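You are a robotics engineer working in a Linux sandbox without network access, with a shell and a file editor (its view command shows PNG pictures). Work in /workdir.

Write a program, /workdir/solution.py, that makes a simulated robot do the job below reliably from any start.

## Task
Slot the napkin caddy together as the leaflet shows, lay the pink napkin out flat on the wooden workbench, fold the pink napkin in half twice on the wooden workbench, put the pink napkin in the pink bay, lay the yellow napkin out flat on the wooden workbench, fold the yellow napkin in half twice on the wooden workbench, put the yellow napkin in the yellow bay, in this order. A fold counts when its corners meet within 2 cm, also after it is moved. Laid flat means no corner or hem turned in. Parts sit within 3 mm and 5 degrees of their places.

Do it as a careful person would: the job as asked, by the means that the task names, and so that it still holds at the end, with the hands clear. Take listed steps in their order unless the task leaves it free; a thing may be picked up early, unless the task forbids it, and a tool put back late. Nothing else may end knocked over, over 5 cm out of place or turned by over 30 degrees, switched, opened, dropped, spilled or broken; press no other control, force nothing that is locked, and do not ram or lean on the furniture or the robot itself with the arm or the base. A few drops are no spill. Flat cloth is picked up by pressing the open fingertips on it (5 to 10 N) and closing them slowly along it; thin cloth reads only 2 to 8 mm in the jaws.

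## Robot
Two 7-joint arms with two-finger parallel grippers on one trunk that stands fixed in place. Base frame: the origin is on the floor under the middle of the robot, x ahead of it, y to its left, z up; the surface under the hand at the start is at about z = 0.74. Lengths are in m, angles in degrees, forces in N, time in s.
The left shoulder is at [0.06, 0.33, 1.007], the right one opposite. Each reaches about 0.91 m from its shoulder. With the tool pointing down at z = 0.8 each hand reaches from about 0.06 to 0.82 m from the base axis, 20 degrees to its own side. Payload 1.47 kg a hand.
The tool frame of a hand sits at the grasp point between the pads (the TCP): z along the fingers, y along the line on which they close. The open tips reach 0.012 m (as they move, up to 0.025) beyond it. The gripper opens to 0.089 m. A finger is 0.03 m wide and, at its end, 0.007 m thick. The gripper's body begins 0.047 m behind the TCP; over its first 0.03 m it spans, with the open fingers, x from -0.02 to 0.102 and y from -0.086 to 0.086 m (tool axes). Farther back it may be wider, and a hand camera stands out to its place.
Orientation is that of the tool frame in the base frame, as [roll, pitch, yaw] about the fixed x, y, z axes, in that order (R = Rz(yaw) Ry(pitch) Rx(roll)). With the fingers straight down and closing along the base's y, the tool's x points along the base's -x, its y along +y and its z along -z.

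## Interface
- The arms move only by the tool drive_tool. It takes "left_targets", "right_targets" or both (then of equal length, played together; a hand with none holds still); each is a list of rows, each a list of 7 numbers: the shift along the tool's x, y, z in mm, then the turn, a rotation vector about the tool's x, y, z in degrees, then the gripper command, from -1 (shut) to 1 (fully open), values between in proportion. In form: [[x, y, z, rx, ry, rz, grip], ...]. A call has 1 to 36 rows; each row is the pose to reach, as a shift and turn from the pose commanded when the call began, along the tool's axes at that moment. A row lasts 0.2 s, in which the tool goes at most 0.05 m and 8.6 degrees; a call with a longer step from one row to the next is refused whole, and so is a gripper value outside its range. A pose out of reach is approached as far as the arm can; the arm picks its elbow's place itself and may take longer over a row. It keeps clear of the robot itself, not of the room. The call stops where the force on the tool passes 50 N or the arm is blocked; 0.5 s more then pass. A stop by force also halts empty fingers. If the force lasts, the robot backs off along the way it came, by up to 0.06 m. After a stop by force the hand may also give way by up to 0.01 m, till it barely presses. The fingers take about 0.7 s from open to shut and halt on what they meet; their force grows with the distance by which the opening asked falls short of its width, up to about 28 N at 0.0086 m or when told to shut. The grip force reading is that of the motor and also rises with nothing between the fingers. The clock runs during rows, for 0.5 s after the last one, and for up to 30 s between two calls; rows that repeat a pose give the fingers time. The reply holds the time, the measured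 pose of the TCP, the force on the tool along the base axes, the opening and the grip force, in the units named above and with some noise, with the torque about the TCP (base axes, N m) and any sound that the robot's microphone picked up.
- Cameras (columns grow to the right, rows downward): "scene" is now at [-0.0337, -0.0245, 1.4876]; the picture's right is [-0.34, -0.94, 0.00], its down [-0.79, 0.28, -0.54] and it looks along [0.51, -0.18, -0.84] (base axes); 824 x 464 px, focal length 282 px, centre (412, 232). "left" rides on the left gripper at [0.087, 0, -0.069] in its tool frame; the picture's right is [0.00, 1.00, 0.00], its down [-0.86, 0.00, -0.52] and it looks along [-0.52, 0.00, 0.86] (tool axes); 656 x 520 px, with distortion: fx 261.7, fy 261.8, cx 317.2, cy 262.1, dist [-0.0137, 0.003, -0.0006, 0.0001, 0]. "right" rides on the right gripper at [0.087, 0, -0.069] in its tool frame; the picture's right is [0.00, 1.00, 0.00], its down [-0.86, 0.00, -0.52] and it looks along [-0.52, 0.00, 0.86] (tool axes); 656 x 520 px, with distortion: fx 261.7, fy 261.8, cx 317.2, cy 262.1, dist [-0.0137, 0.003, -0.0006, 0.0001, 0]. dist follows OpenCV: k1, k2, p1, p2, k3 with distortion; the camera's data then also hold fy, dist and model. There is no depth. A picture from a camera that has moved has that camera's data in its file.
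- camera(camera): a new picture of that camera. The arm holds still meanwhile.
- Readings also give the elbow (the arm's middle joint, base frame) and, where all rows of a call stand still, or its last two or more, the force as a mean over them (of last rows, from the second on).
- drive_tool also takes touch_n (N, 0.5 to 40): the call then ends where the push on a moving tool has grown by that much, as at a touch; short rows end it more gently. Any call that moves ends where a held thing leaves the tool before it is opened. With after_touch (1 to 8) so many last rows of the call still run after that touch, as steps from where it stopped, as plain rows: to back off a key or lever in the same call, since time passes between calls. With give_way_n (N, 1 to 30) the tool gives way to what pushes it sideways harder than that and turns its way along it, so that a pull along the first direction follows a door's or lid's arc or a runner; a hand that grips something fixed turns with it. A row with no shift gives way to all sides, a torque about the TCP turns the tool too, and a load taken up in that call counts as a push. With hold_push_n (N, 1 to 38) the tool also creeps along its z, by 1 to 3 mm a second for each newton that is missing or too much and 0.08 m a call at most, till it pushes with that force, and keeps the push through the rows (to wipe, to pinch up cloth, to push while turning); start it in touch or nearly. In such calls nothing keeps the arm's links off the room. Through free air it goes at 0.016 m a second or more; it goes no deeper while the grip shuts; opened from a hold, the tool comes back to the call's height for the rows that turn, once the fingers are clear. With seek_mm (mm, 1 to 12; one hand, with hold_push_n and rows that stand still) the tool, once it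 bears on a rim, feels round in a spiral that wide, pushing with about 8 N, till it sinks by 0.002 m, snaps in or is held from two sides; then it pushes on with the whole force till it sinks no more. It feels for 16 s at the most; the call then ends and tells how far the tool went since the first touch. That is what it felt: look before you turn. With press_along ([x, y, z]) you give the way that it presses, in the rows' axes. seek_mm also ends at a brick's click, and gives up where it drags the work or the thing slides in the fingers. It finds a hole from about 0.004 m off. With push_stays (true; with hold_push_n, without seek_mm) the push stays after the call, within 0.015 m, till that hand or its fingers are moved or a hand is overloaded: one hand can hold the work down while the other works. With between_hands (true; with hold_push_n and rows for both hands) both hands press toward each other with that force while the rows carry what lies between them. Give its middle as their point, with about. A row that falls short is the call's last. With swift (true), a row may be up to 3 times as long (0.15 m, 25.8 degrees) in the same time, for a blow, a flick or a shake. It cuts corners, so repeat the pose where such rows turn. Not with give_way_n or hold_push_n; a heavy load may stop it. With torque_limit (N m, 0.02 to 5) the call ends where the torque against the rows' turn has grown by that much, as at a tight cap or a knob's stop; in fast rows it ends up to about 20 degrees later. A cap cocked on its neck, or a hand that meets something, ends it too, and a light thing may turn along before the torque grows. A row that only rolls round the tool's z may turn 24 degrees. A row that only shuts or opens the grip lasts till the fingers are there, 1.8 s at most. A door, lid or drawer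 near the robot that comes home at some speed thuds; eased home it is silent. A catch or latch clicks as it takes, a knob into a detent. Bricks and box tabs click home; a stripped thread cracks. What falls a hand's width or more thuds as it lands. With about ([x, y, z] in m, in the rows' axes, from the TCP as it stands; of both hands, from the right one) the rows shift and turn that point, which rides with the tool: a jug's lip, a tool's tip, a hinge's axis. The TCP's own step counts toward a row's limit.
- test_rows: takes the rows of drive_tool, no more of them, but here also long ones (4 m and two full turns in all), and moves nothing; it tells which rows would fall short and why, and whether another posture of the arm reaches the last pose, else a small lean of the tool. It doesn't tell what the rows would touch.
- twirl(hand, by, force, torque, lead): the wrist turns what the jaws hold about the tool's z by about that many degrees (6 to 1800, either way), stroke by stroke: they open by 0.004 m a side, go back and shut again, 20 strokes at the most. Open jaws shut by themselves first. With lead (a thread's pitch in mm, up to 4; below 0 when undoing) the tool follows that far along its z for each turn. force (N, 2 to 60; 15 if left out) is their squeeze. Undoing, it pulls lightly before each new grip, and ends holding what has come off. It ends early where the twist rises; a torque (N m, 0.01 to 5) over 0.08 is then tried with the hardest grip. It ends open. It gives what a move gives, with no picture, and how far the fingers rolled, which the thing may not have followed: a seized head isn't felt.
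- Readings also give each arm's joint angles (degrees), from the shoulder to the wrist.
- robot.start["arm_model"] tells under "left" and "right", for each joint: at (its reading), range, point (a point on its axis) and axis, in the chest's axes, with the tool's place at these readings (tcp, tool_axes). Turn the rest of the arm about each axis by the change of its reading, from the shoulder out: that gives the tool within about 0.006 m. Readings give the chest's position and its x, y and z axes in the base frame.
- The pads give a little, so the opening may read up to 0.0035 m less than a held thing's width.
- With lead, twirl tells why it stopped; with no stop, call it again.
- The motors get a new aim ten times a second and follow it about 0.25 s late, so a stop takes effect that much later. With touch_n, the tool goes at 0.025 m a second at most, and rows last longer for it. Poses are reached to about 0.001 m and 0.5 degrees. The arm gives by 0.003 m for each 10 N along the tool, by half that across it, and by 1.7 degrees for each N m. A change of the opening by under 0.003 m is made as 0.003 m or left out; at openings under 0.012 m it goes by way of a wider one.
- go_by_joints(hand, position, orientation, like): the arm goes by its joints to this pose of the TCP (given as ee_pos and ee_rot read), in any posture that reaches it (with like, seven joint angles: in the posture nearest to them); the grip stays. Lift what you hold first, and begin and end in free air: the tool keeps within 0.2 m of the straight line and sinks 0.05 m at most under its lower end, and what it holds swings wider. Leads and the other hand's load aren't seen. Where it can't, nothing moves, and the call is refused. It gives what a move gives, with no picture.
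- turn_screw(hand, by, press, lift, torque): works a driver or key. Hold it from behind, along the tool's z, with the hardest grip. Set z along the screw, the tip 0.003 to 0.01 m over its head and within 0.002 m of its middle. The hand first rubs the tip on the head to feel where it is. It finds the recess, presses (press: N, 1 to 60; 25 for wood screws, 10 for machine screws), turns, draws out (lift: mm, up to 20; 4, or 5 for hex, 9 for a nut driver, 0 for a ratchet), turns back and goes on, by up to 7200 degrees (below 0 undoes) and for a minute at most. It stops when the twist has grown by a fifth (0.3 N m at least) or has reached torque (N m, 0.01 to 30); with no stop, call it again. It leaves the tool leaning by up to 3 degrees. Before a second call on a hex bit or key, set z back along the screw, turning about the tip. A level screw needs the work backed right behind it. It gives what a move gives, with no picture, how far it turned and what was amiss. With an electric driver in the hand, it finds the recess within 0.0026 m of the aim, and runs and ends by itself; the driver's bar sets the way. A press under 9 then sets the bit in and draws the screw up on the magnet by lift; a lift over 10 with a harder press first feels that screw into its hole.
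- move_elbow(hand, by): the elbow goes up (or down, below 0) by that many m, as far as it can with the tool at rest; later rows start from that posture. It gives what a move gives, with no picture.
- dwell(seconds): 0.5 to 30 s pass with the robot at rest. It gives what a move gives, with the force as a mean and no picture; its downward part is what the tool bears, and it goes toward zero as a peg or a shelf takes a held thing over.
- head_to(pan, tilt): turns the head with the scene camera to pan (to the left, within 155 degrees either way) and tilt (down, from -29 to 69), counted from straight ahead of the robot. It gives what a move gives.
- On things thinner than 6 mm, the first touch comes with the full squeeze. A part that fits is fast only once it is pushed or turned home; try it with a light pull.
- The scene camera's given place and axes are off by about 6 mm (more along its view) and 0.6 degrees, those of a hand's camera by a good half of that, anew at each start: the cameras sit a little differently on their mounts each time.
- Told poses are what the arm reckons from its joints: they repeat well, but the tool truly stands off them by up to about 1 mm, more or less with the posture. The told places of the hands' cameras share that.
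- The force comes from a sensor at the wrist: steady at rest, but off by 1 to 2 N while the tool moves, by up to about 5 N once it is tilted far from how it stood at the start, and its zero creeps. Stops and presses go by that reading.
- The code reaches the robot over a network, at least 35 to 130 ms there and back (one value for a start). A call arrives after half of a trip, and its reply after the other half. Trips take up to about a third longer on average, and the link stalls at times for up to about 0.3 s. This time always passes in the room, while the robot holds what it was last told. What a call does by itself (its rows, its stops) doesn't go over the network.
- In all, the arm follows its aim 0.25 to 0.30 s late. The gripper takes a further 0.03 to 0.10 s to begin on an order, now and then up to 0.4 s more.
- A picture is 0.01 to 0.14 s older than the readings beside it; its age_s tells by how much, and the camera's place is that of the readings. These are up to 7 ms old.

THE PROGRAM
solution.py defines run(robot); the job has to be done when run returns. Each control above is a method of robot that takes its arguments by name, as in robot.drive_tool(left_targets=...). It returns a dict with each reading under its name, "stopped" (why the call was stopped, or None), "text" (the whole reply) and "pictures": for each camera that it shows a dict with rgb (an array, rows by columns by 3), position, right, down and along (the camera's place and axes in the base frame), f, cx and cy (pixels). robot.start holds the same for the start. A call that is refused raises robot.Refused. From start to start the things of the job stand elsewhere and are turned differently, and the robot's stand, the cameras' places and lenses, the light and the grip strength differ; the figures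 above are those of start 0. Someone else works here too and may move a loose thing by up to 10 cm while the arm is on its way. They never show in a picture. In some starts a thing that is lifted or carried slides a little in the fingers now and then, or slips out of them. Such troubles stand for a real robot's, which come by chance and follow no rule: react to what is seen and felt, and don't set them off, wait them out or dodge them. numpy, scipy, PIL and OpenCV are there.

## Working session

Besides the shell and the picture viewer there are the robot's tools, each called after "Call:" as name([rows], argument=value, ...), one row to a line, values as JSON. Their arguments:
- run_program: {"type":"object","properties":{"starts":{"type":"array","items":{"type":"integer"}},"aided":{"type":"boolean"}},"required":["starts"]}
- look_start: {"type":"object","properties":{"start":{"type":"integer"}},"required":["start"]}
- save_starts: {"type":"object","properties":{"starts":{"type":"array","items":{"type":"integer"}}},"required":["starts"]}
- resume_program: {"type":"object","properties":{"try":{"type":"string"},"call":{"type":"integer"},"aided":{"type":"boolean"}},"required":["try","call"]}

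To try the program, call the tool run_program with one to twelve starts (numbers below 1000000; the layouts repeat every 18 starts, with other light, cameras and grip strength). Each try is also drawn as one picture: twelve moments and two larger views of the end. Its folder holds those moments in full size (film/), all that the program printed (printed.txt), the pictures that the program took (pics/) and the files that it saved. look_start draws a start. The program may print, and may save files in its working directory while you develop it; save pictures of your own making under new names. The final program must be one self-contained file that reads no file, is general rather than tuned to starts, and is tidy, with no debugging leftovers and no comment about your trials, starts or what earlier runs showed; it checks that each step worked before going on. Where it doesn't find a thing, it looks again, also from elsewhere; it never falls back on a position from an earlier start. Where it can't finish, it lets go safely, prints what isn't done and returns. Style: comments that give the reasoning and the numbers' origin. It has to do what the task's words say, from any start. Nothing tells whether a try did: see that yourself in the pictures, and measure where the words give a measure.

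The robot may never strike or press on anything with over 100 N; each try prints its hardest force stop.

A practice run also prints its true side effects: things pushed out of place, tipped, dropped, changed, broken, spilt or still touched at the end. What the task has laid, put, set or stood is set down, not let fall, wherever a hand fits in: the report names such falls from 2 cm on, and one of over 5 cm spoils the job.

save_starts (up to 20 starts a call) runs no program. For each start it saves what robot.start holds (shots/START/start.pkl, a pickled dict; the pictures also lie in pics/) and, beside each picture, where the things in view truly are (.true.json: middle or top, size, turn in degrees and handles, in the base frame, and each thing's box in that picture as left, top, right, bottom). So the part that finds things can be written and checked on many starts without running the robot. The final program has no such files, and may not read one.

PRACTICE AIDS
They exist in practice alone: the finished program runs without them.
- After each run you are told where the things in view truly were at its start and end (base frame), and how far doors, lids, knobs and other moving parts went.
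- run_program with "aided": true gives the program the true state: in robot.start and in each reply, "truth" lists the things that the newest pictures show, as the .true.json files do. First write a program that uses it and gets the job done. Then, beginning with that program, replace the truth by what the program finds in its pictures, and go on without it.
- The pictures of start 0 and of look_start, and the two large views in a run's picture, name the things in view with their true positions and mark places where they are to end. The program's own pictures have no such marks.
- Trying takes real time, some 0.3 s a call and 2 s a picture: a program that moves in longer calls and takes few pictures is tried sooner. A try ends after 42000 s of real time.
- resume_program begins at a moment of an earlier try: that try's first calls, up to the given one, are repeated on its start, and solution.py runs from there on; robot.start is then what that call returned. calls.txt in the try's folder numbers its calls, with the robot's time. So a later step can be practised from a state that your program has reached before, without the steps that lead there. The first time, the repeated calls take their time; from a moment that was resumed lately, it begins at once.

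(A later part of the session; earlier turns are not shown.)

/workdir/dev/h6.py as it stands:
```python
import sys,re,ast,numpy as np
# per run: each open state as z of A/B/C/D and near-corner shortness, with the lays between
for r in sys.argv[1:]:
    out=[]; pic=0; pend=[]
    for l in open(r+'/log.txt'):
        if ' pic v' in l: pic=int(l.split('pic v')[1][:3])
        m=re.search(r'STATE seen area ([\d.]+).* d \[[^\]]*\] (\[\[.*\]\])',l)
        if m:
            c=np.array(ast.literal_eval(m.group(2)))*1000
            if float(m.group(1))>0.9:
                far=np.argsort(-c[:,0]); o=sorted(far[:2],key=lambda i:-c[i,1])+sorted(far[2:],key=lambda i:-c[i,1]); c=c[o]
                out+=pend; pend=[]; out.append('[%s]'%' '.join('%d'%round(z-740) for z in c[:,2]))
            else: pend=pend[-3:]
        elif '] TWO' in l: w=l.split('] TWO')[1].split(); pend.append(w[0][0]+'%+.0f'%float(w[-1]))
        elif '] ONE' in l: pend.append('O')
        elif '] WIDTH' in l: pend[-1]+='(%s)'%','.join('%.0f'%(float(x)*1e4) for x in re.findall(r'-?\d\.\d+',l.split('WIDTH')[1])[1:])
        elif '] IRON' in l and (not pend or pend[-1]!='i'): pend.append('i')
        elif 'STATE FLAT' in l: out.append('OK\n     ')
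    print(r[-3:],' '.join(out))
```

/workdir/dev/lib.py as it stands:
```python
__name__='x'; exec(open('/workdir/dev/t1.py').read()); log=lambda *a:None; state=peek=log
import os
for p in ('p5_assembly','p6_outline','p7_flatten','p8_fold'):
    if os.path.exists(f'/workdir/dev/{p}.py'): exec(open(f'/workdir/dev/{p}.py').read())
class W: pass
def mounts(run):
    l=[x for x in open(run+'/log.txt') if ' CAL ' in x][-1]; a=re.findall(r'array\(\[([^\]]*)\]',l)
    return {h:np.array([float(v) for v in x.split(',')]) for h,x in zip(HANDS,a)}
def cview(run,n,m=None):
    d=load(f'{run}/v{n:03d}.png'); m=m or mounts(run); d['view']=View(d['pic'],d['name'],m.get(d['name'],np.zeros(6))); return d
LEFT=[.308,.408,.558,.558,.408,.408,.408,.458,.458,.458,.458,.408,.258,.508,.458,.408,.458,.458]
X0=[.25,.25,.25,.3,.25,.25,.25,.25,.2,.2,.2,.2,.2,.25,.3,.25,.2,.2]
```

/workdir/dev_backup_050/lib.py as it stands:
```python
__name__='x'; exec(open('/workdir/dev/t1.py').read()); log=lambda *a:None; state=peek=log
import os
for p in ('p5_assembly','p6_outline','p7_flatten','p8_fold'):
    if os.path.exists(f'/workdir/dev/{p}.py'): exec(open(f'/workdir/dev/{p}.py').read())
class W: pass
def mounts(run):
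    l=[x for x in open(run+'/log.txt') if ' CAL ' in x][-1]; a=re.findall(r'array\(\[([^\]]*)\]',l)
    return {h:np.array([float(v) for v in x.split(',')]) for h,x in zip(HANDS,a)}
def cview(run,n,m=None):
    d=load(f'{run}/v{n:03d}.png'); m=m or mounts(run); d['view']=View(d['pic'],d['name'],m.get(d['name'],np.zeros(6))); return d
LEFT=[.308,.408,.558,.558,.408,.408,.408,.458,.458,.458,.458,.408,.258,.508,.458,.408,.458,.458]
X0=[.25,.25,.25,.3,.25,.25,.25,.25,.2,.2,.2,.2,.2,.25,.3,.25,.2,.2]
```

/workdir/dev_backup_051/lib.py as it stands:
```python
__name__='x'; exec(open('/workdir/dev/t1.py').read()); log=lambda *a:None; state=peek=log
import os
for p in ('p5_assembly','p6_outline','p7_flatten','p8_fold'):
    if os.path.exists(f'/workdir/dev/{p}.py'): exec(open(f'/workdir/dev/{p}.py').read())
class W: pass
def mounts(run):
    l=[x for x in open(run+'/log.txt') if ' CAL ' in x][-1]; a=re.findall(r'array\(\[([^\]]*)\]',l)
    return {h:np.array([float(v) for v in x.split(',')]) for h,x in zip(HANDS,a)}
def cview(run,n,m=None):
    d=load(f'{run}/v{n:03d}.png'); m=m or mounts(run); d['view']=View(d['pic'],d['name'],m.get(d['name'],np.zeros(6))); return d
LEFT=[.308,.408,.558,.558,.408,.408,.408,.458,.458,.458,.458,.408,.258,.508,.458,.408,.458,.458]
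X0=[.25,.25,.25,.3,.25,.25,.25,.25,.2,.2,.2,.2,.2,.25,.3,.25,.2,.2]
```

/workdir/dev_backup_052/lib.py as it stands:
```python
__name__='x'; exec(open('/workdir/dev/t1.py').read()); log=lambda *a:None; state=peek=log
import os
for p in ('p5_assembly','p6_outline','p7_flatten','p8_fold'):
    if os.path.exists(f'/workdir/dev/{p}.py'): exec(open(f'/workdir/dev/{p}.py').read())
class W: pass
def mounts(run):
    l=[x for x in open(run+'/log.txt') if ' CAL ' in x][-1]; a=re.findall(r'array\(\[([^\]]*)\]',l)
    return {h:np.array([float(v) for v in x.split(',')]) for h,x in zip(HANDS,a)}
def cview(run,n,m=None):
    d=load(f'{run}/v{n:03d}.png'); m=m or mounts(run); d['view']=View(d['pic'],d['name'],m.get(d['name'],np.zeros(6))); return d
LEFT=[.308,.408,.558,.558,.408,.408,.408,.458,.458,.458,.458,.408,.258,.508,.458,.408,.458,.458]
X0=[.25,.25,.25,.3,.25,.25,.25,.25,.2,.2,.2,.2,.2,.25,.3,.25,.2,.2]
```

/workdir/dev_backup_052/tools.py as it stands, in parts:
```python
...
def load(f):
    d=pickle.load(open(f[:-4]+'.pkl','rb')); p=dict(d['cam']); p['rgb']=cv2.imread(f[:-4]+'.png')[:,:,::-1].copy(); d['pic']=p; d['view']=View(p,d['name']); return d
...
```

Call:
run_program(starts=[144,145,146,147,148,149,150,151,152,153,154,155], aided=true)

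```text
start 144: the program ran to its end; ended at 1472 s after 796 calls; force stops 0; side effects: none; picture: runs/057_start144/film.png
truly, at the start (base frame, m): caddy side middle [0.473, -0.596, 0.762], turned -88.0 degrees; caddy side middle [0.471, -0.546, 0.762], turned 92.0 degrees; caddy end board middle [0.615, -0.133, 0.776], turned -97.0 degrees; caddy end board middle [0.674, -0.14, 0.776], turned -97.0 degrees; caddy divider middle [0.734, -0.148, 0.796], turned -97.0 degrees; pink napkin middle [0.434, 0.223, 0.755], its own corners [[0.406, 0.239, 0.749], [0.371, 0.152, 0.75], [0.509, 0.192, 0.741], [0.485, 0.332, 0.719]], 32% lying open; wooden workbench top [0.648, -0.46, 0.74], turned -90.0 degrees; pink bay top [0.389, -0.39, 0.748], turned -90.0 degrees; yellow napkin middle [0.672, 0.172, 0.76], its own corners [[0.677, 0.279, 0.743], [0.652, 0.215, 0.741], [0.625, 0.058, 0.741], [0.714, 0.199, 0.767]], 20% lying open; yellow bay top [0.556, -0.39, 0.748], turned -90.0 degrees; narrow tray middle [0.472, -0.571, 0.747], turned -88.0 degrees; napkin caddy middle [0.473, -0.39, 0.756], turned -90.0 degrees
truly, at the end (base frame, m): caddy side middle [0.473, -0.596, 0.762], turned -88.0 degrees; caddy side middle [0.471, -0.546, 0.762], turned 92.0 degrees; caddy end board middle [0.615, -0.133, 0.776], turned -97.0 degrees; caddy end board middle [0.674, -0.14, 0.776], turned -97.0 degrees; caddy divider middle [0.734, -0.148, 0.796], turned -97.0 degrees; pink napkin middle [0.393, -0.026, 0.742], its own corners [[0.514, -0.158, 0.749], [0.264, -0.148, 0.741], [0.271, 0.107, 0.743], [0.52, 0.096, 0.751]], 97% lying open; wooden workbench top [0.648, -0.46, 0.74], turned -90.0 degrees; pink bay top [0.389, -0.39, 0.748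], turned -90.0 degrees; yellow napkin middle [0.672, 0.172, 0.76], its own corners [[0.677, 0.279, 0.743], [0.652, 0.215, 0.741], [0.625, 0.058, 0.741], [0.714, 0.199, 0.767]], 20% lying open; yellow bay top [0.556, -0.39, 0.748], turned -90.0 degrees; narrow tray middle [0.472, -0.571, 0.747], turned -88.0 degrees; napkin caddy middle [0.473, -0.39, 0.756], turned -90.0 degrees
FAILED dev time limit

start 145: the program ran to its end; ended at 1451 s after 799 calls; force stops 0; side effects: none; picture: runs/057_start145/film.png
truly, at the start (base frame, m): caddy side middle [0.487, -0.492, 0.762], turned -94.0 degrees; caddy side middle [0.49, -0.442, 0.762], turned 86.0 degrees; caddy end board middle [0.581, -0.057, 0.776], turned -91.0 degrees; caddy end board middle [0.641, -0.058, 0.776], turned -91.0 degrees; caddy divider middle [0.701, -0.06, 0.796], turned -91.0 degrees; pink napkin middle [0.404, 0.218, 0.755], its own corners [[0.386, 0.216, 0.741], [0.377, 0.146, 0.746], [0.484, 0.205, 0.741], [0.42, 0.342, 0.741]], 36% lying open; wooden workbench top [0.648, -0.36, 0.74], turned -90.0 degrees; pink bay top [0.389, -0.29, 0.748], turned -90.0 degrees; yellow napkin middle [0.616, 0.237, 0.751], its own corners [[0.705, 0.324, 0.758], [0.649, 0.292, 0.741], [0.525, 0.172, 0.741], [0.525, 0.289, 0.741]], 35% lying open; yellow bay top [0.556, -0.29, 0.748], turned -90.0 degrees; napkin caddy middle [0.473, -0.29, 0.756], turned -90.0 degrees; board tray middle [0.641, -0.058, 0.751], turned -91.0 degrees; narrow tray middle [0.488, -0.467, 0.747], turned -94.0 degrees
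truly, at the end (base frame, m): caddy side middle [0.487, -0.492, 0.762], turned -94.0 degrees; caddy side middle [0.49, -0.442, 0.762], turned 86.0 degrees; caddy end board middle [0.581, -0.057, 0.776], turned -91.0 degrees; caddy end board middle [0.641, -0.058, 0.776], turned -91.0 degrees; caddy divider middle [0.701, -0.06, 0.796], turned -91.0 degrees; pink napkin middle [0.388, 0.059, 0.742], its own corners [[0.514, 0.189, 0.741], [0.512, -0.057, 0.749], [0.265, -0.067, 0.741], [0.261, 0.181, 0.742]], 96% lying open; wooden workbench top [0.648, -0.36, 0.74], turned -90.0 degrees; pink bay top [0.389, -0.29, 0.748], turned -90.0 degrees; yellow napkin middle [0.63, 0.234, 0.751], its own corners [[0.706, 0.328, 0.755], [0.651, 0.292, 0.741], [0.542, 0.17, 0.741], [0.561, 0.291, 0.741]], 32% lying open; yellow bay top [0.556, -0.29, 0.748], turned -90.0 degrees; narrow tray middle [0.488, -0.467, 0.747], turned -94.0 degrees; napkin caddy middle [0.473, -0.29, 0.756], turned -90.0 degrees
FAILED dev time limit

start 146: the program ran to its end; ended at 1509 s after 762 calls; force stops 0; side effects: none; picture: runs/057_start146/film.png
truly, at the start (base frame, m): caddy side middle [0.497, -0.35, 0.762], turned -92.0 degrees; caddy side middle [0.498, -0.3, 0.762], turned 88.0 degrees; caddy end board middle [0.596, 0.091, 0.776], turned -96.0 degrees; caddy end board middle [0.655, 0.085, 0.776], turned -96.0 degrees; caddy divider middle [0.715, 0.079, 0.796], turned -96.0 degrees; pink napkin middle [0.417, 0.412, 0.76], its own corners [[0.404, 0.396, 0.748], [0.34, 0.342, 0.742], [0.463, 0.373, 0.741], [0.469, 0.506, 0.741]], 25% lying open; wooden workbench top [0.648, -0.21, 0.74], turned -90.0 degrees; pink bay top [0.389, -0.14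, 0.748], turned -90.0 degrees; yellow napkin middle [0.631, 0.355, 0.757], its own corners [[0.664, 0.46, 0.754], [0.644, 0.394, 0.741], [0.56, 0.293, 0.741], [0.672, 0.395, 0.759]], 21% lying open; yellow bay top [0.556, -0.14, 0.748], turned -90.0 degrees; napkin caddy middle [0.473, -0.14, 0.756], turned -90.0 degrees; narrow tray middle [0.498, -0.325, 0.747], turned -92.0 degrees; board tray middle [0.655, 0.085, 0.751], turned -96.0 degrees
truly, at the end (base frame, m): caddy side middle [0.497, -0.35, 0.762], turned -92.0 degrees; caddy side middle [0.498, -0.3, 0.762], turned 88.0 degrees; caddy end board middle [0.596, 0.091, 0.776], turned -96.0 degrees; caddy end board middle [0.655, 0.085, 0.776], turned -96.0 degrees; caddy divider middle [0.715, 0.079, 0.796], turned -96.0 degrees; pink napkin middle [0.391, 0.22, 0.742], its own corners [[0.265, 0.344, 0.747], [0.514, 0.344, 0.743], [0.518, 0.095, 0.75], [0.267, 0.093, 0.741]], 96% lying open; wooden workbench top [0.648, -0.21, 0.74], turned -90.0 degrees; pink bay top [0.389, -0.14, 0.748], turned -90.0 degrees; yellow napkin middle [0.631, 0.355, 0.757], its own corners [[0.664, 0.46, 0.754], [0.644, 0.394, 0.741], [0.56, 0.293, 0.741], [0.672, 0.395, 0.759]], 21% lying open; yellow bay top [0.556, -0.14, 0.748], turned -90.0 degrees; narrow tray middle [0.498, -0.325, 0.747], turned -92.0 degrees
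FAILED dev time limit

start 147: the program ran to its end; ended at 1477 s after 826 calls; force stops 0; side effects: none; picture: runs/057_start147/film.png
truly, at the start (base frame, m): caddy side middle [0.553, -0.348, 0.762], turned -88.0 degrees; caddy side middle [0.551, -0.298, 0.762], turned 92.0 degrees; caddy end board middle [0.615, 0.111, 0.776], turned -90.0 degrees; caddy end board middle [0.675, 0.111, 0.776], turned -90.0 degrees; caddy divider middle [0.735, 0.111, 0.796], turned -90.0 degrees; pink napkin middle [0.47, 0.436, 0.76], its own corners [[0.451, 0.489, 0.741], [0.429, 0.393, 0.74], [0.532, 0.409, 0.741], [0.48, 0.537, 0.741]], 24% lying open; wooden workbench top [0.698, -0.21, 0.74], turned -90.0 degrees; pink bay top [0.439, -0.14, 0.748], turned -90.0 degrees; yellow napkin middle [0.668, 0.355, 0.759], its own corners [[0.716, 0.447, 0.756], [0.672, 0.395, 0.741], [0.582, 0.295, 0.741], [0.718, 0.369, 0.773]], 21% lying open; yellow bay top [0.606, -0.14, 0.748], turned -90.0 degrees; napkin caddy middle [0.523, -0.14, 0.756], turned -90.0 degrees; narrow tray middle [0.552, -0.323, 0.747], turned -88.0 degrees; board tray middle [0.675, 0.111, 0.751], turned -90.0 degrees
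truly, at the end (base frame, m): caddy side middle [0.553, -0.348, 0.762], turned -88.0 degrees; caddy side middle [0.551, -0.298, 0.762], turned 92.0 degrees; caddy end board middle [0.615, 0.111, 0.776], turned -90.0 degrees; caddy end board middle [0.675, 0.111, 0.776], turned -90.0 degrees; caddy divider middle [0.735, 0.111, 0.796], turned -90.0 degrees; pink napkin middle [0.436, 0.22, 0.742], its own corners [[0.561, 0.098, 0.752], [0.31, 0.095, 0.746], [0.313, 0.35, 0.746], [0.559, 0.344, 0.741]], 95% lying open; wooden workbench top [0.698, -0.21, 0.74], turned -90.0 degrees; pink bay top [0.439, -0.14, 0.748], turned -90.0 degrees; yellow napkin middle [0.668, 0.355, 0.759], its own corners [[0.716, 0.447, 0.756], [0.672, 0.395, 0.741], [0.582, 0.295, 0.741], [0.718, 0.369, 0.773]], 21% lying open; yellow bay top [0.606, -0.14, 0.748], turned -90.0 degrees; narrow tray middle [0.552, -0.323, 0.747], turned -88.0 degrees; board tray middle [0.675, 0.111, 0.751], turned -90.0 degrees
FAILED dev time limit

start 148: the program ran to its end; ended at 1519 s after 807 calls; force stops 0; side effects: none; picture: runs/057_start148/film.png
truly, at the start (base frame, m): caddy side middle [0.495, -0.489, 0.762], turned -97.0 degrees; caddy side middle [0.502, -0.439, 0.762], turned 83.0 degrees; caddy end board middle [0.591, -0.038, 0.776], turned -85.0 degrees; caddy end board middle [0.651, -0.032, 0.776], turned -85.0 degrees; caddy divider middle [0.71, -0.027, 0.796], turned -85.0 degrees; pink napkin middle [0.421, 0.315, 0.758], its own corners [[0.392, 0.321, 0.741], [0.388, 0.233, 0.744], [0.475, 0.303, 0.741], [0.46, 0.403, 0.741]], 28% lying open; wooden workbench top [0.648, -0.36, 0.74], turned -90.0 degrees; pink bay top [0.454, -0.252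, 0.748], turned -92.0 degrees; yellow napkin middle [0.653, 0.235, 0.754], its own corners [[0.739, 0.311, 0.742], [0.675, 0.286, 0.74], [0.562, 0.127, 0.743], [0.654, 0.273, 0.741]], 31% lying open; yellow bay top [0.621, -0.258, 0.748], turned -92.0 degrees; napkin caddy middle [0.538, -0.255, 0.756], turned -92.0 degrees; narrow tray middle [0.498, -0.464, 0.747], turned -97.0 degrees; board tray middle [0.651, -0.032, 0.751], turned -85.0 degrees
truly, at the end (base frame, m): caddy side middle [0.495, -0.489, 0.762], turned -97.0 degrees; caddy side middle [0.502, -0.439, 0.762], turned 83.0 degrees; caddy end board middle [0.591, -0.038, 0.776], turned -85.0 degrees; caddy end board middle [0.651, -0.032, 0.776], turned -85.0 degrees; caddy divider middle [0.71, -0.027, 0.796], turned -85.0 degrees; pink napkin middle [0.391, 0.103, 0.742], its own corners [[0.263, -0.023, 0.741], [0.516, -0.023, 0.745], [0.514, 0.227, 0.752], [0.267, 0.233, 0.741]], 98% lying open; wooden workbench top [0.648, -0.36, 0.74], turned -90.0 degrees; pink bay top [0.454, -0.252, 0.748], turned -92.0 degrees; yellow napkin middle [0.653, 0.235, 0.754], its own corners [[0.739, 0.311, 0.742], [0.675, 0.286, 0.74], [0.565, 0.123, 0.742], [0.654, 0.273, 0.741]], 31% lying open; yellow bay top [0.621, -0.258, 0.748], turned -92.0 degrees; narrow tray middle [0.498, -0.464, 0.747], turned -97.0 degrees
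FAILED dev time limit

start 149: the program ran to its end; ended at 1471 s after 779 calls; force stops 0; side effects: none; picture: runs/057_start149/film.png
truly, at the start (base frame, m): caddy side middle [0.486, -0.5, 0.762], turned -88.0 degrees; caddy side middle [0.485, -0.45, 0.762], turned 92.0 degrees; caddy end board middle [0.557, -0.025, 0.776], turned -93.0 degrees; caddy end board middle [0.617, -0.027, 0.776], turned -93.0 degrees; caddy divider middle [0.677, -0.03, 0.796], turned -93.0 degrees; pink napkin middle [0.395, 0.307, 0.758], its own corners [[0.366, 0.32, 0.741], [0.319, 0.258, 0.742], [0.416, 0.245, 0.741], [0.452, 0.415, 0.741]], 30% lying open; wooden workbench top [0.648, -0.36, 0.74], turned -90.0 degrees; pink bay top [0.389, -0.29, 0.748], turned -90.0 degrees; yellow napkin middle [0.672, 0.199, 0.758], its own corners [[0.726, 0.293, 0.757], [0.684, 0.239, 0.74], [0.576, 0.145, 0.741], [0.718, 0.195, 0.762]], 23% lying open; yellow bay top [0.556, -0.29, 0.748], turned -90.0 degrees; napkin caddy middle [0.473, -0.29, 0.756], turned -90.0 degrees; board tray middle [0.617, -0.027, 0.751], turned -93.0 degrees; narrow tray middle [0.486, -0.475, 0.747], turned -88.0 degrees; leaflet middle [0.864, -0.022, 0.873], turned -90.0 degrees
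truly, at the end (base frame, m): caddy side middle [0.486, -0.5, 0.762], turned -88.0 degrees; caddy side middle [0.485, -0.45, 0.762], turned 92.0 degrees; caddy end board middle [0.557, -0.025, 0.776], turned -93.0 degrees; caddy end board middle [0.617, -0.027, 0.776], turned -93.0 degrees; caddy divider middle [0.677, -0.03, 0.796], turned -93.0 degrees; pink napkin middle [0.396, 0.224, 0.742], its own corners [[0.264, 0.347, 0.741], [0.519, 0.35, 0.741], [0.524, 0.103, 0.75], [0.277, 0.094, 0.741]], 96% lying open; wooden workbench top [0.648, -0.36, 0.74], turned -90.0 degrees; pink bay top [0.389, -0.29, 0.748], turned -90.0 degrees; yellow napkin middle [0.672, 0.199, 0.758], its own corners [[0.726, 0.293, 0.757], [0.684, 0.239, 0.74], [0.576, 0.145, 0.741], [0.718, 0.195, 0.762]], 23% lying open; yellow bay top [0.556, -0.29, 0.748], turned -90.0 degrees; narrow tray middle [0.486, -0.475, 0.747], turned -88.0 degrees; napkin caddy middle [0.473, -0.29, 0.756], turned -90.0 degrees
FAILED dev time limit

start 150: the program ran to its end; ended at 1522 s after 796 calls; force stops 0; side effects: none; picture: runs/057_start150/film.png
truly, at the start (base frame, m): caddy side middle [0.48, -0.504, 0.762], turned -81.0 degrees; caddy side middle [0.472, -0.454, 0.762], turned 99.0 degrees; caddy end board middle [0.598, -0.053, 0.776], turned -76.0 degrees; caddy end board middle [0.656, -0.038, 0.776], turned -76.0 degrees; caddy divider middle [0.714, -0.023, 0.796], turned -76.0 degrees; pink napkin middle [0.404, 0.313, 0.758], its own corners [[0.383, 0.335, 0.741], [0.336, 0.262, 0.744], [0.456, 0.229, 0.741], [0.469, 0.423, 0.738]], 35% lying open; wooden workbench top [0.648, -0.36, 0.74], turned -90.0 degrees; pink bay top [0.389, -0.29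, 0.748], turned -90.0 degrees; yellow napkin middle [0.631, 0.215, 0.756], its own corners [[0.659, 0.316, 0.742], [0.635, 0.251, 0.741], [0.581, 0.11, 0.741], [0.583, 0.24, 0.744]], 26% lying open; yellow bay top [0.556, -0.29, 0.748], turned -90.0 degrees; napkin caddy middle [0.473, -0.29, 0.756], turned -90.0 degrees; narrow tray middle [0.476, -0.479, 0.747], turned -81.0 degrees; board tray middle [0.656, -0.038, 0.751], turned -76.0 degrees
truly, at the end (base frame, m): caddy side middle [0.48, -0.504, 0.762], turned -81.0 degrees; caddy side middle [0.472, -0.454, 0.762], turned 99.0 degrees; caddy end board middle [0.598, -0.053, 0.776], turned -76.0 degrees; caddy end board middle [0.656, -0.038, 0.776], turned -76.0 degrees; caddy divider middle [0.714, -0.023, 0.796], turned -76.0 degrees; pink napkin middle [0.388, 0.08, 0.742], its own corners [[0.269, 0.216, 0.741], [0.516, 0.194, 0.751], [0.508, -0.054, 0.742], [0.257, -0.034, 0.746]], 97% lying open; wooden workbench top [0.648, -0.36, 0.74], turned -90.0 degrees; pink bay top [0.389, -0.29, 0.748], turned -90.0 degrees; yellow napkin middle [0.631, 0.215, 0.756], its own corners [[0.659, 0.316, 0.742], [0.635, 0.251, 0.741], [0.581, 0.11, 0.741], [0.583, 0.24, 0.744]], 26% lying open; yellow bay top [0.556, -0.29, 0.748], turned -90.0 degrees; narrow tray middle [0.476, -0.479, 0.747], turned -81.0 degrees; napkin caddy middle [0.473, -0.29, 0.756], turned -90.0 degrees
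FAILED dev time limit

start 151: the program ran to its end; ended at 1474 s after 769 calls; force stops 0; side effects: none; picture: runs/057_start151/film.png
truly, at the start (base frame, m): caddy side middle [0.512, -0.466, 0.762], turned -80.0 degrees; caddy side middle [0.504, -0.417, 0.762], turned 100.0 degrees; caddy end board middle [0.614, 0.0, 0.776], turned -82.0 degrees; caddy end board middle [0.673, 0.009, 0.776], turned -82.0 degrees; caddy divider middle [0.733, 0.018, 0.796], turned -82.0 degrees; pink napkin middle [0.356, 0.361, 0.758], its own corners [[0.328, 0.359, 0.741], [0.326, 0.279, 0.742], [0.413, 0.398, 0.74], [0.335, 0.44, 0.741]], 26% lying open; wooden workbench top [0.648, -0.31, 0.74], turned -90.0 degrees; pink bay top [0.389, -0.24, 0.748], turned -90.0 degrees; yellow napkin middle [0.626, 0.293, 0.754], its own corners [[0.63, 0.404, 0.741], [0.603, 0.331, 0.741], [0.621, 0.192, 0.741], [0.606, 0.198, 0.757]], 28% lying open; yellow bay top [0.556, -0.24, 0.748], turned -90.0 degrees; napkin caddy middle [0.473, -0.24, 0.756], turned -90.0 degrees; narrow tray middle [0.508, -0.442, 0.747], turned -80.0 degrees; board tray middle [0.673, 0.009, 0.751], turned -82.0 degrees
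truly, at the end (base frame, m): caddy side middle [0.512, -0.466, 0.762], turned -80.0 degrees; caddy side middle [0.504, -0.417, 0.762], turned 100.0 degrees; caddy end board middle [0.614, 0.0, 0.776], turned -82.0 degrees; caddy end board middle [0.673, 0.009, 0.776], turned -82.0 degrees; caddy divider middle [0.733, 0.018, 0.796], turned -82.0 degrees; pink napkin middle [0.465, 0.109, 0.749], its own corners [[0.483, -0.018, 0.75], [0.423, 0.186, 0.754], [0.411, 0.164, 0.753], [0.479, -0.009, 0.752]], 35% lying open; wooden workbench top [0.648, -0.31, 0.74], turned -90.0 degrees; pink bay top [0.389, -0.24, 0.748], turned -90.0 degrees; yellow napkin middle [0.626, 0.293, 0.754], its own corners [[0.63, 0.404, 0.741], [0.603, 0.331, 0.741], [0.621, 0.192, 0.741], [0.606, 0.198, 0.757]], 28% lying open; yellow bay top [0.556, -0.24, 0.748], turned -90.0 degrees; narrow tray middle [0.508, -0.442, 0.747], turned -80.0 degrees
FAILED dev time limit

start 152: the program ran to its end; ended at 1510 s after 828 calls; force stops 0; side effects: none; picture: runs/057_start152/film.png
truly, at the start (base frame, m): caddy side middle [0.443, -0.466, 0.762], turned -78.0 degrees; caddy side middle [0.433, -0.417, 0.762], turned 102.0 degrees; caddy end board middle [0.518, 0.023, 0.776], turned -87.0 degrees; caddy end board middle [0.578, 0.026, 0.776], turned -87.0 degrees; caddy divider middle [0.638, 0.029, 0.796], turned -87.0 degrees; pink napkin middle [0.339, 0.346, 0.754], its own corners [[0.312, 0.355, 0.741], [0.309, 0.287, 0.741], [0.407, 0.301, 0.741], [0.34, 0.477, 0.731]], 35% lying open; wooden workbench top [0.598, -0.31, 0.74], turned -90.0 degrees; pink bay top [0.315, -0.21, 0.748], turned -95.0 degrees; yellow napkin middle [0.577, 0.254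, 0.753], its own corners [[0.659, 0.335, 0.749], [0.598, 0.313, 0.741], [0.474, 0.141, 0.742], [0.605, 0.238, 0.751]], 26% lying open; yellow bay top [0.481, -0.224, 0.748], turned -95.0 degrees; napkin caddy middle [0.398, -0.217, 0.756], turned -95.0 degrees; board tray middle [0.578, 0.026, 0.751], turned -87.0 degrees; narrow tray middle [0.438, -0.442, 0.747], turned -78.0 degrees; leaflet middle [0.82, -0.124, 0.873], turned -93.0 degrees
truly, at the end (base frame, m): caddy side middle [0.443, -0.466, 0.762], turned -78.0 degrees; caddy side middle [0.433, -0.417, 0.762], turned 102.0 degrees; caddy end board middle [0.502, 0.007, 0.776], turned -87.0 degrees; caddy end board middle [0.562, 0.01, 0.776], turned -87.0 degrees; caddy divider middle [0.623, 0.013, 0.796], turned -87.0 degrees; pink napkin middle [0.347, 0.14, 0.742], its own corners [[0.468, 0.019, 0.756], [0.468, 0.26, 0.749], [0.22, 0.264, 0.741], [0.227, 0.01, 0.746]], 97% lying open; wooden workbench top [0.598, -0.31, 0.74], turned -90.0 degrees; pink bay top [0.315, -0.21, 0.748], turned -95.0 degrees; yellow napkin middle [0.585, 0.254, 0.751], its own corners [[0.655, 0.344, 0.749], [0.596, 0.317, 0.741], [0.513, 0.122, 0.744], [0.616, 0.245, 0.745]], 26% lying open; yellow bay top [0.481, -0.224, 0.748], turned -95.0 degrees; narrow tray middle [0.438, -0.442, 0.747], turned -78.0 degrees; napkin caddy middle [0.398, -0.217, 0.756], turned -95.0 degrees
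FAILED dev time limit

start 153: the program ran to its end; ended at 1457 s after 787 calls; force stops 0; side effects: none; picture: runs/057_start153/film.png
truly, at the start (base frame, m): caddy side middle [0.468, -0.451, 0.762], turned -93.0 degrees; caddy side middle [0.471, -0.401, 0.762], turned 87.0 degrees; caddy end board middle [0.564, -0.002, 0.776], turned -86.0 degrees; caddy end board middle [0.623, 0.002, 0.776], turned -86.0 degrees; caddy divider middle [0.683, 0.005, 0.796], turned -86.0 degrees; pink napkin middle [0.346, 0.275, 0.758], its own corners [[0.335, 0.306, 0.741], [0.301, 0.245, 0.743], [0.395, 0.231, 0.741], [0.406, 0.343, 0.741]], 25% lying open; wooden workbench top [0.598, -0.31, 0.74], turned -90.0 degrees; pink bay top [0.471, -0.232, 0.748], turned -88.0 degrees; yellow napkin middle [0.566, 0.237, 0.751], its own corners [[0.641, 0.334, 0.742], [0.584, 0.298, 0.741], [0.451, 0.143, 0.741], [0.645, 0.198, 0.742]], 34% lying open; yellow bay top [0.637, -0.224, 0.748], turned -88.0 degrees; napkin caddy middle [0.554, -0.228, 0.756], turned -88.0 degrees; board tray middle [0.623, 0.002, 0.751], turned -86.0 degrees; narrow tray middle [0.469, -0.426, 0.747], turned -93.0 degrees
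truly, at the end (base frame, m): caddy side middle [0.468, -0.451, 0.762], turned -93.0 degrees; caddy side middle [0.471, -0.401, 0.762], turned 87.0 degrees; caddy end board middle [0.564, -0.002, 0.776], turned -86.0 degrees; caddy end board middle [0.623, 0.002, 0.776], turned -86.0 degrees; caddy divider middle [0.683, 0.005, 0.796], turned -86.0 degrees; pink napkin middle [0.352, 0.129, 0.742], its own corners [[0.224, 0.004, 0.741], [0.231, 0.253, 0.741], [0.48, 0.253, 0.741], [0.475, 0.014, 0.741]], 97% lying open; wooden workbench top [0.598, -0.31, 0.74], turned -90.0 degrees; pink bay top [0.471, -0.232, 0.748], turned -88.0 degrees; yellow napkin middle [0.574, 0.234, 0.751], its own corners [[0.641, 0.335, 0.742], [0.584, 0.298, 0.741], [0.496, 0.131, 0.741], [0.654, 0.204, 0.742]], 32% lying open; yellow bay top [0.637, -0.224, 0.748], turned -88.0 degrees; narrow tray middle [0.469, -0.426, 0.747], turned -93.0 degrees
FAILED dev time limit

start 154: the program ran to its end; ended at 1457 s after 790 calls; force stops 0; side effects: none; picture: runs/057_start154/film.png
truly, at the start (base frame, m): caddy side middle [0.426, -0.446, 0.762], turned -88.0 degrees; caddy side middle [0.425, -0.396, 0.762], turned 92.0 degrees; caddy end board middle [0.55, 0.02, 0.776], turned -109.0 degrees; caddy end board middle [0.607, 0.0, 0.776], turned -109.0 degrees; caddy divider middle [0.663, -0.02, 0.796], turned -109.0 degrees; pink napkin middle [0.345, 0.291, 0.758], its own corners [[0.329, 0.295, 0.741], [0.32, 0.224, 0.741], [0.42, 0.267, 0.74], [0.342, 0.423, 0.741]], 35% lying open; wooden workbench top [0.598, -0.31, 0.74], turned -90.0 degrees; pink bay top [0.339, -0.24, 0.748], turned -90.0 degrees; yellow napkin middle [0.61, 0.263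, 0.756], its own corners [[0.662, 0.373, 0.759], [0.615, 0.306, 0.741], [0.519, 0.169, 0.741], [0.662, 0.263, 0.754]], 25% lying open; yellow bay top [0.506, -0.24, 0.748], turned -90.0 degrees; napkin caddy middle [0.423, -0.24, 0.756], turned -90.0 degrees; narrow tray middle [0.426, -0.421, 0.747], turned -88.0 degrees; board tray middle [0.607, 0.0, 0.751], turned -109.0 degrees; leaflet middle [0.871, -0.034, 0.873], turned -89.0 degrees
truly, at the end (base frame, m): caddy side middle [0.426, -0.446, 0.762], turned -88.0 degrees; caddy side middle [0.425, -0.396, 0.762], turned 92.0 degrees; caddy end board middle [0.55, 0.02, 0.776], turned -109.0 degrees; caddy end board middle [0.607, 0.0, 0.776], turned -109.0 degrees; caddy divider middle [0.663, -0.02, 0.796], turned -109.0 degrees; pink napkin middle [0.387, 0.088, 0.743], its own corners [[0.26, 0.183, 0.741], [0.425, 0.235, 0.748], [0.396, -0.008, 0.747], [0.329, -0.028, 0.759]], 71% lying open; wooden workbench top [0.598, -0.31, 0.74], turned -90.0 degrees; pink bay top [0.339, -0.24, 0.748], turned -90.0 degrees; yellow napkin middle [0.61, 0.263, 0.756], its own corners [[0.662, 0.373, 0.759], [0.615, 0.306, 0.741], [0.519, 0.169, 0.741], [0.662, 0.263, 0.754]], 25% lying open; yellow bay top [0.506, -0.24, 0.748], turned -90.0 degrees; narrow tray middle [0.426, -0.421, 0.747], turned -88.0 degrees; napkin caddy middle [0.423, -0.24, 0.756], turned -90.0 degrees
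FAILED dev time limit

start 155: the program ran to its end; ended at 1499 s after 824 calls; force stops 0; side effects: none; picture: runs/057_start155/film.png
truly, at the start (base frame, m): caddy side middle [0.468, -0.49, 0.762], turned -90.0 degrees; caddy side middle [0.468, -0.44, 0.762], turned 90.0 degrees; caddy end board middle [0.571, -0.029, 0.776], turned -89.0 degrees; caddy end board middle [0.631, -0.028, 0.776], turned -89.0 degrees; caddy divider middle [0.691, -0.028, 0.796], turned -89.0 degrees; pink napkin middle [0.283, 0.268, 0.763], its own corners [[0.307, 0.266, 0.751], [0.271, 0.194, 0.745], [0.341, 0.222, 0.741], [0.336, 0.329, 0.741]], 21% lying open; wooden workbench top [0.598, -0.36, 0.74], turned -90.0 degrees; pink bay top [0.482, -0.282, 0.748], turned 93.0 degrees; yellow napkin middle [0.485, 0.229, 0.752], its own corners [[0.556, 0.327, 0.752], [0.521, 0.268, 0.741], [0.389, 0.121, 0.741], [0.485, 0.282, 0.756]], 30% lying open; yellow bay top [0.316, -0.29, 0.748], turned 93.0 degrees; napkin caddy middle [0.399, -0.286, 0.756], turned 93.0 degrees; narrow tray middle [0.468, -0.465, 0.747], turned -90.0 degrees; board tray middle [0.631, -0.028, 0.751], turned -89.0 degrees
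truly, at the end (base frame, m): caddy side middle [0.468, -0.49, 0.762], turned -90.0 degrees; caddy side middle [0.468, -0.44, 0.762], turned 90.0 degrees; caddy end board middle [0.571, -0.029, 0.776], turned -89.0 degrees; caddy end board middle [0.631, -0.028, 0.776], turned -89.0 degrees; caddy divider middle [0.691, -0.028, 0.796], turned -89.0 degrees; pink napkin middle [0.347, 0.076, 0.742], its own corners [[0.225, 0.207, 0.741], [0.476, 0.199, 0.741], [0.469, -0.054, 0.75], [0.218, -0.046, 0.744]], 98% lying open; wooden workbench top [0.598, -0.36, 0.74], turned -90.0 degrees; pink bay top [0.482, -0.282, 0.748], turned 93.0 degrees; yellow napkin middle [0.563, 0.228, 0.749], its own corners [[0.545, 0.352, 0.756], [0.554, 0.286, 0.741], [0.571, 0.088, 0.741], [0.514, 0.25, 0.741]], 30% lying open; yellow bay top [0.316, -0.29, 0.748], turned 93.0 degrees; narrow tray middle [0.468, -0.465, 0.747], turned -90.0 degrees; napkin caddy middle [0.399, -0.286, 0.756], turned 93.0 degrees
FAILED dev time limit
```

```bash
cd /workdir; sed -i "s/        elif '\] IRON' in l/        elif 'NOTE bend' in l: w=l.split('bend')[1].split(); pend.append('b'+w[0]+''.join(x[0] for x in w[1:]))\n        elif '] IRON' in l/" dev/h6.py; python3 dev/h6.py runs/057_start* | sed -E 's/(\[[-0-9 ]+\]) (\1 ?)+/\1 /g' | cut -c1-900; python3 dev/h8.py 'runs/057_start*' | tr -d ',' | cut -c5-
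```

```text
144 O F-20(21,21) F-53(21,21) [16 13 9 11] i [9 9 6 10] OK
      [13 12 6 10] F-3(21,21) [9 1 1 1] i [3 1 1 1] F-1(21,21) [12 12 5 8] i [11 10 5 7] OK
      [13 12 5 7] F+0(21,21) [12 3 1 1] i [6 1 1 1] F-2(21,21) [13 12 5 8] i [11 9 4 6] i [11 9 4 6] OK
      [12 12 4 6] F-0(21,21) [9 13 1 1] i [3 10 1 1] OK
      [6 11 1 1] F-2(21,21) [12 12 8 1] i [11 10 4 1] OK
      [13 12 4 1] F+0(21,21) [10 12 1 1] i [4 10 1 1] OK
      [8 11 1 1] F-2(21,21) [13 12 5 1]
145 O S-9(15,15) F-53(25,25) [4 15 1 14] [4 14 1 15] i [3 11 1 12] F-2(25,20) [14 15 1 1] [13 15 1 1] i [11 1 1 1] OK
      O F-0(20,67) F-55(25,25) [12 1 11 2] [10 1 10 2] i [1 1 10 2] i [1 1 10 2] F-5(15,25) b35l [1 14 9 12] i [1 5 7 11] F+1(20,20) [12 1 1 1] i [11 1 1 1] OK
      F-7(15,25) b35l F+44(27,35) F+10(80,20) [1 12 2 1] [1 12 1 1] i [1 9 2 1]
146 O S-9(77,25) F-38(84,19) [12 14 1 1] i [3 10 1 1] OK
      b35r S-3(19,19) F+11(19,19) F+4(19,19) [13 9 1 1] i [10 1 1 1] OK
      S+5(28,25) F+22(15,19) b35l F+4(19,84) [3 10 7 10] i [1 11 5 7] OK
      F-1(19,19) F-3(19,19) [5 13 8 1] i [3 10 6 1] F-0(15,15) b35lr F+3(19,19) [5 12 10 1]
147 O F+17(20,24) F-0(20,84) [12 11 1 5] [12 10 1 6] i [11 6 1 3] OK
      O S-30(20,20) [1 1 1 3] F+4(20,20) [12 12 12 21] i [11 8 10 12] OK
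      S-4(20,20) F-4(15,15) b20lr [3 6 1 1] [2 3 0 1] i [1 2 1 1] i [1 2 1 1] F+1(20,20) [13 12 1 1] i [11 7 1 1] OK
      S-3(20,20) F-5(20,79) [12 11 1 1] [12 12 1 1] i [5 8 1 1] i [5 8 1 1] F-0(20,20) [13 13 1 1] i [11 11 1 1] OK
     
148 O S-17(21,35) F-4(21,21) [13 9 1 15] i [11 1 1 16] OK
      [13 7 1 16] F-1(21,84) [13 1 1 4] i [13 1 1 3] F-3(21,21) [12 13 1 15] i [11 8 1 15] OK
      [14 11 1 15] F-0(21,18) [13 1 1 1] i [12 1 1 1] F+1(21,21) [12 13 1 10] i [11 8 1 10] OK
      [12 11 1 10] F-0(21,24) [12 5 1 1] i [12 1 1 1] F+1(21,21) [12 13 1 11] i [11 7 1 11] OK
      [13 10 1 11] F-2(21,24) [12 6 1 1] i [12 1 1 1] F+1(21,21) [12 13 1 10] i [11 8 1 10] OK
      [13 11 1 10] F+1(21,73) [12 13 1 1]
149 S-27(20,28) F+32(20,20) F+86(20,24) F-1(20,20) [1 14 10 2] i [1 11 7 2] i [1 11 7 2] F-1(16,20) b35l [4 13 8 1] i [4 11 12 1] OK
      [4 14 12 1] [4 14 11 1] F+2(20,20) [6 13 1 1] i [1 12 1 1] i [1 11 1 1] F+1(20,20) [12 12 8 1] i [11 12 9 1] OK
      O F+4(16,20) b35l F+32(20,20) [12 9 15 1] i [2 6 6 1] i [2 7 6 1] F+4(16,20) b35l [4 9 6 1] i [3 11 6 1] OK
      [4 14 6 1] [4 14 7 1] F+0(20,20) [6 13 1 1]
150 O S+15(19,17) F-45(19,19) [23 12 1 1] i [12 10 1 3] F-1(24,19) [12 9 1 1] i [11 9 1 1] F-0(19,24) [13 12 1 1] i [11 11 1 1] OK
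      O S-16(24,19) O S-13(84,24) [16 1 16 2] S+87(19,24) [17 21 2 2] [16 21 3 2] S-90(24,19) [16 1 6 2] S+85(24,24) [1 12 4 1] S-83(29,24) [11 1 1 2] F-0(77,19) [12 18 4 12] [13 18 2 12] i [5 12 1 8] i [5 10 1 7] F+2(24,17) b35r [14 2 1 6]
151 O F+6(20,20) S+95(20,20) [18 3 1 21] [18 4 1 21] F+1(20,20) [12 3 1 10] i [12 2 1 6] F+3(20,20) [14 7 1 9] i [13 1 1 4] OK
      O S-2(20,20) [1 10 4 1] [2 11 4 1] F+0(20,20) F+3(20,16) b35r [1 9 8 1] i [1 8 5 1] F-2(20,20) [13 13 12 1] i [6 12 10 1] OK
      O S-10(20,23) F+30(20,20) [6 12 11 1] i [2 12 11 1] OK
     
152 O S-8(81,16) F-34(20,20) [1 12 1 10] [1 11 1 10] i [1 13 1 7] F-1(20,20) [13 6 7 1] [13 6 6 1] i [12 1 5 1] OK
      [12 1 5 1] F+2(20,20) [5 14 1 8] [6 13 1 8] i [1 13 1 6] OK
      O S+34(20,20) S+103(16,20) [7 1 7 4] [6 1 7 4] F+92(20,16) b20r F+2(20,20) [8 11 1 7] i [7 1 1 7] F+0(20,23) [13 6 1 5] i [11 3 1 4] OK
      S-2(20,20) F+10(16,20) b20l F+2(16,16) b20lr [8 18 1 7] [8 15 3 5]
153 S-10(20,23) S-0(20,20) F+39(20,40) F+25(20,20) [17 13 1 8] i [6 11 1 6] OK
      O F-16(16,20) b20l [6 13 7 1] i [7 9 6 2] F-0(20,20) [1 12 1 1] i [1 6 1 1] OK
      [1 11 1 1] F+2(20,23) [12 13 8 2] i [10 9 7 2] OK
      O S+33(20,20) S+103(23,52) [1 9 1 1] [2 6 2 1] F-1(23,23) [20 13 11 6] [20 13 11 5] i [9 11 9 5] OK
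      O F-19(23,20) [10 11 13 19] i [6 5 8 12] 
154 O S-6(21,21) O S-13(21,21) [25 1 1 1] F-1(21,21) [13 15 1 12] i [11 9 1 10] OK
      O F+12(75,24) F-1(15,15) b20lr [5 1 1 11] i [3 1 1 10] i [3 1 1 10] F-3(21,15) b20r [12 8 4 3] i [12 8 4 3] OK
      [13 11 4 3] F+1(21,15) b20r [17 2 1 1] i [7 2 1 1] OK
      [2 2 1 1] F-1(21,21) [11 10 9 1] i [12 13 6 1] OK
      O F-6(21,21) F-56(24,21) [19 13 2 1] i [9 9 2 1] OK
     
155 O F+20(19,97) [13 12 1 1] i [13 6 1 1] OK
      O F-38(97,16) b20r F-33(16,16) b20lr [4 1 1 5] i [2 1 1 4] F-0(19,16) b20r [13 1 1 1] i [10 1 1 1] OK
      [12 1 1 1] F+5(19,19) [16 12 1 13] i [8 10 1 9] OK
      F-1(19,19) [13 9 1 8] F+1(19,16) b20r [13 1 8 1] i [11 1 8 1] F-1(19,19) [12 12 1 1] i [6 10 1 1] OK
      F-0(24,19) F+10(19,19) [11 15 12 1] i [10 9 9 1] OK
      F-1(19,19) F+1(19,19) [12 13 1 3]
144 p 22 z 8 8 5 9 lip [18 18] f1 None sh F f2 - bay -  the hem of the p
144 p 28 z 10 9 4 6 lip [18 18] f1 None sh F f2 - bay -  the hem of the p
144 p 35 z 10 8 3 5 lip [18 18] f1 None sh F f2 - bay -  the hem of the p
144 p 38 z 2 9 0 0 lip [18 18] f1 None sh F f2 - bay -  the hem of the p
144 p 41 z 10 9 3 0 lip [18 18] f1 None sh F f2 - bay -  the hem of the p
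144 p 44 z 3 9 0 0 lip [18 18] f1 None sh F f2 - bay -  the hem of the p
145 p 30 z 10 0 0 0 lip [15 15] f1 [3 7] sh [7 6] [14 12] F 25 f2 18 bay -  
145 p 47 z 10 0 0 0 lip [15 15] f1 [6 33] sh [11 8] [25 20] F 20 f2 28 bay -  the second fold 
146 p 22 z 2 9 0 0 lip [15 15] f1 [24 1] sh [16 12] [9 9] F 25 f2 27 bay -  
146 p 32 z 9 0 0 0 lip [15 15] f1 [3 5] sh [11 11] [11 10] F 19 f2 8 bay -  
146 p 47 z 0 10 4 6 lip [15 15] f1 [12 7] sh [49 48] [14 13] F f2 252 bay -  the first fold o
147 p 34 z 10 5 0 2 lip [15 15] f1 [2 4] sh [8 8] [6 6] F 24 f2 11 bay -  
147 p 43 z 10 7 9 11 lip [15 15] f1 [4 14] sh [8 8] [52 51] F f2 250 bay -  the first fold o
147 p 55 z 10 6 0 0 lip [15 15] f1 [7 14] sh [8 8] [43 43] F f2 252 bay -  the first fold o
147 p 67 z 10 10 0 0 lip [15 15] f1 [5 4] sh [9 8] [19 18] F 24 f2 15 bay -  
148 p 22 z 10 0 0 15 lip [18 18] f1 None sh F f2 - bay -  the hem of the p
148 p 28 z 10 7 0 14 lip [18 18] f1 None sh F f2 - bay -  the hem of the p
148 p 34 z 10 7 0 9 lip [18 18] f1 None sh F f2 - bay -  the hem of the p
148 p 40 z 10 6 0 10 lip [18 18] f1 None sh F f2 - bay -  the hem of the p
148 p 46 z 10 7 0 9 lip [18 18] f1 None sh F f2 - bay -  the hem of the p
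149 p 28 z 3 10 11 0 lip [0 16] f1 None sh F f2 - bay -  the hem of the p
149 p 36 z 10 11 8 0 lip [16 16] f1 [7 3] sh [11 11] [13 12] F 24 f2 16 bay -  
149 p 48 z 2 10 5 0 lip [0 16] f1 None sh F f2 - bay -  the hem of the p
150 p 29 z 10 10 0 0 lip [17 17] f1 [1 4] sh [12 11] [7 7] F 24 f2 20 bay -  
151 p 27 z 12 0 0 3 lip [16 16] f1 [11 10] sh [11 11] [9 6] F 23 f2 24 bay -  
151 p 40 z 5 11 9 0 lip [16 16] f1 [5 5] sh [12 12] [6 6] F 23 f2 12 bay -  
151 p 48 z 1 11 10 0 lip [16 16] f1 [9 5] sh [28 13] [5 5] F 23 f2 15 bay -  
152 p 29 z 11 0 4 0 lip [16 20] f1 None sh F f2 - bay -  the hem of the p
152 p 34 z 0 12 0 5 lip [16 16] f1 [14 7] sh [9 8] [7 7] F 23 f2 21 bay -  
152 p 51 z 10 2 0 3 lip [16 16] f1 [4 8] sh [6 6] [7 7] F 20 f2 14 bay -  
153 p 25 z 5 10 0 5 lip [16 16] f1 [6 2] sh [9 9] [6 6] F 23 f2 13 bay -  
153 p 36 z 0 5 0 0 lip [0 16] f1 None sh F f2 - bay -  the hem of the p
153 p 40 z 9 8 6 1 lip [16 16] f1 [2 2] sh [13 13] [7 6] F 23 f2 10 bay -  
153 p 51 z 8 10 8 4 lip [16 16] f1 [5 3] sh [10 9] [5 5] F 23 f2 14 bay -  
154 p 24 z 10 8 0 9 lip [15 15] f1 [3 2] sh [13 13] [9 8] F 24 f2 11 bay -  
154 p 36 z 11 7 3 2 lip [15 21] f1 None sh F f2 - bay -  the hem of the p
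154 p 39 z 6 1 0 0 lip [15 0] f1 None sh F f2 - bay -  the hem of the p
154 p 43 z 11 12 5 0 lip [15 15] f1 [6 2] sh [11 11] [6 6] F 24 f2 17 bay -  
154 p 51 z 8 8 1 0 lip [15 15] f1 [8 8] sh [11 9] [7 7] F 24 f2 10 bay -  
155 p 24 z 12 5 0 0 lip [16 16] f1 [1 6] sh [9 9] [7 7] F 24 f2 17 bay -  
155 p 36 z 9 0 0 0 lip [16 19] f1 None sh F f2 - bay -  the hem of the p
155 p 39 z 7 9 0 8 lip [16 16] f1 [7 24] sh [11 10] [12 10] F f2 256 bay -  the first fold o
155 p 48 z 5 9 0 0 lip [16 16] f1 [10 27] sh [11 10] [14 12] F f2 252 bay -  the first fold o
155 p 53 z 9 8 8 0 lip [16 16] f1 [17 36] sh [9 7] [23 23] F f2 268 bay -  the first fold o
```

```bash
cd /workdir; python3 dev/h8.py 'runs/052_start*' 'runs/054_start*' 'runs/056_start*' 'runs/057_start*' > /tmp/h8.txt; cat > dev/h11.py <<'E'
import pickle,numpy as np,cv2
E=pickle.load(open('/workdir/dev/f1.pkl','rb')); ims=[]
f=lambda v:','.join('%d'%round(1000*x) for x in v)
for e in E:
    if 'f1' not in e: continue
    for k in (0,1):
        d=e['f1'][k]-e['f1'][k+2]; s=e['strip']
        ok=(s['size']-[.12775,.2555]+0.012).min()>0 and (s['size']-[.12775,.2555]).max()<0.01 and max(s['gaps'].max(),s['bulge'],s['dent'])<0.012 and np.abs(s['spans']-.1265).max()<0.0065 and max(x[0] for x in e['sh'])<=28
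        if np.linalg.norm(d)>0.0125 and ok:
            im=cv2.resize(e['crops'][k].astype(np.uint8)[:,:,::-1],(240,240),interpolation=cv2.INTER_CUBIC)
            cv2.putText(im,'%s %s %s'%(e['run'][-3:],e['f1pic'],'LR'[k]),(2,14),0,0.5,(255,0,0),1); cv2.putText(im,f(d),(2,30),0,0.5,(255,0,0),1)
            cv2.putText(im,'sp%s sh%d'%(f(s['spans'][k:k+1]),e['sh'][k][0]),(2,46),0,0.5,(255,0,0),1); ims.append(im)
while len(ims)%7: ims.append(ims[0]*0)
cv2.imwrite('/workdir/dev/v.png',np.vstack([np.hstack(ims[i:i+7]) for i in range(0,len(ims),7)]))
E
python3 dev/h11.py
```

```text
(no output)
```

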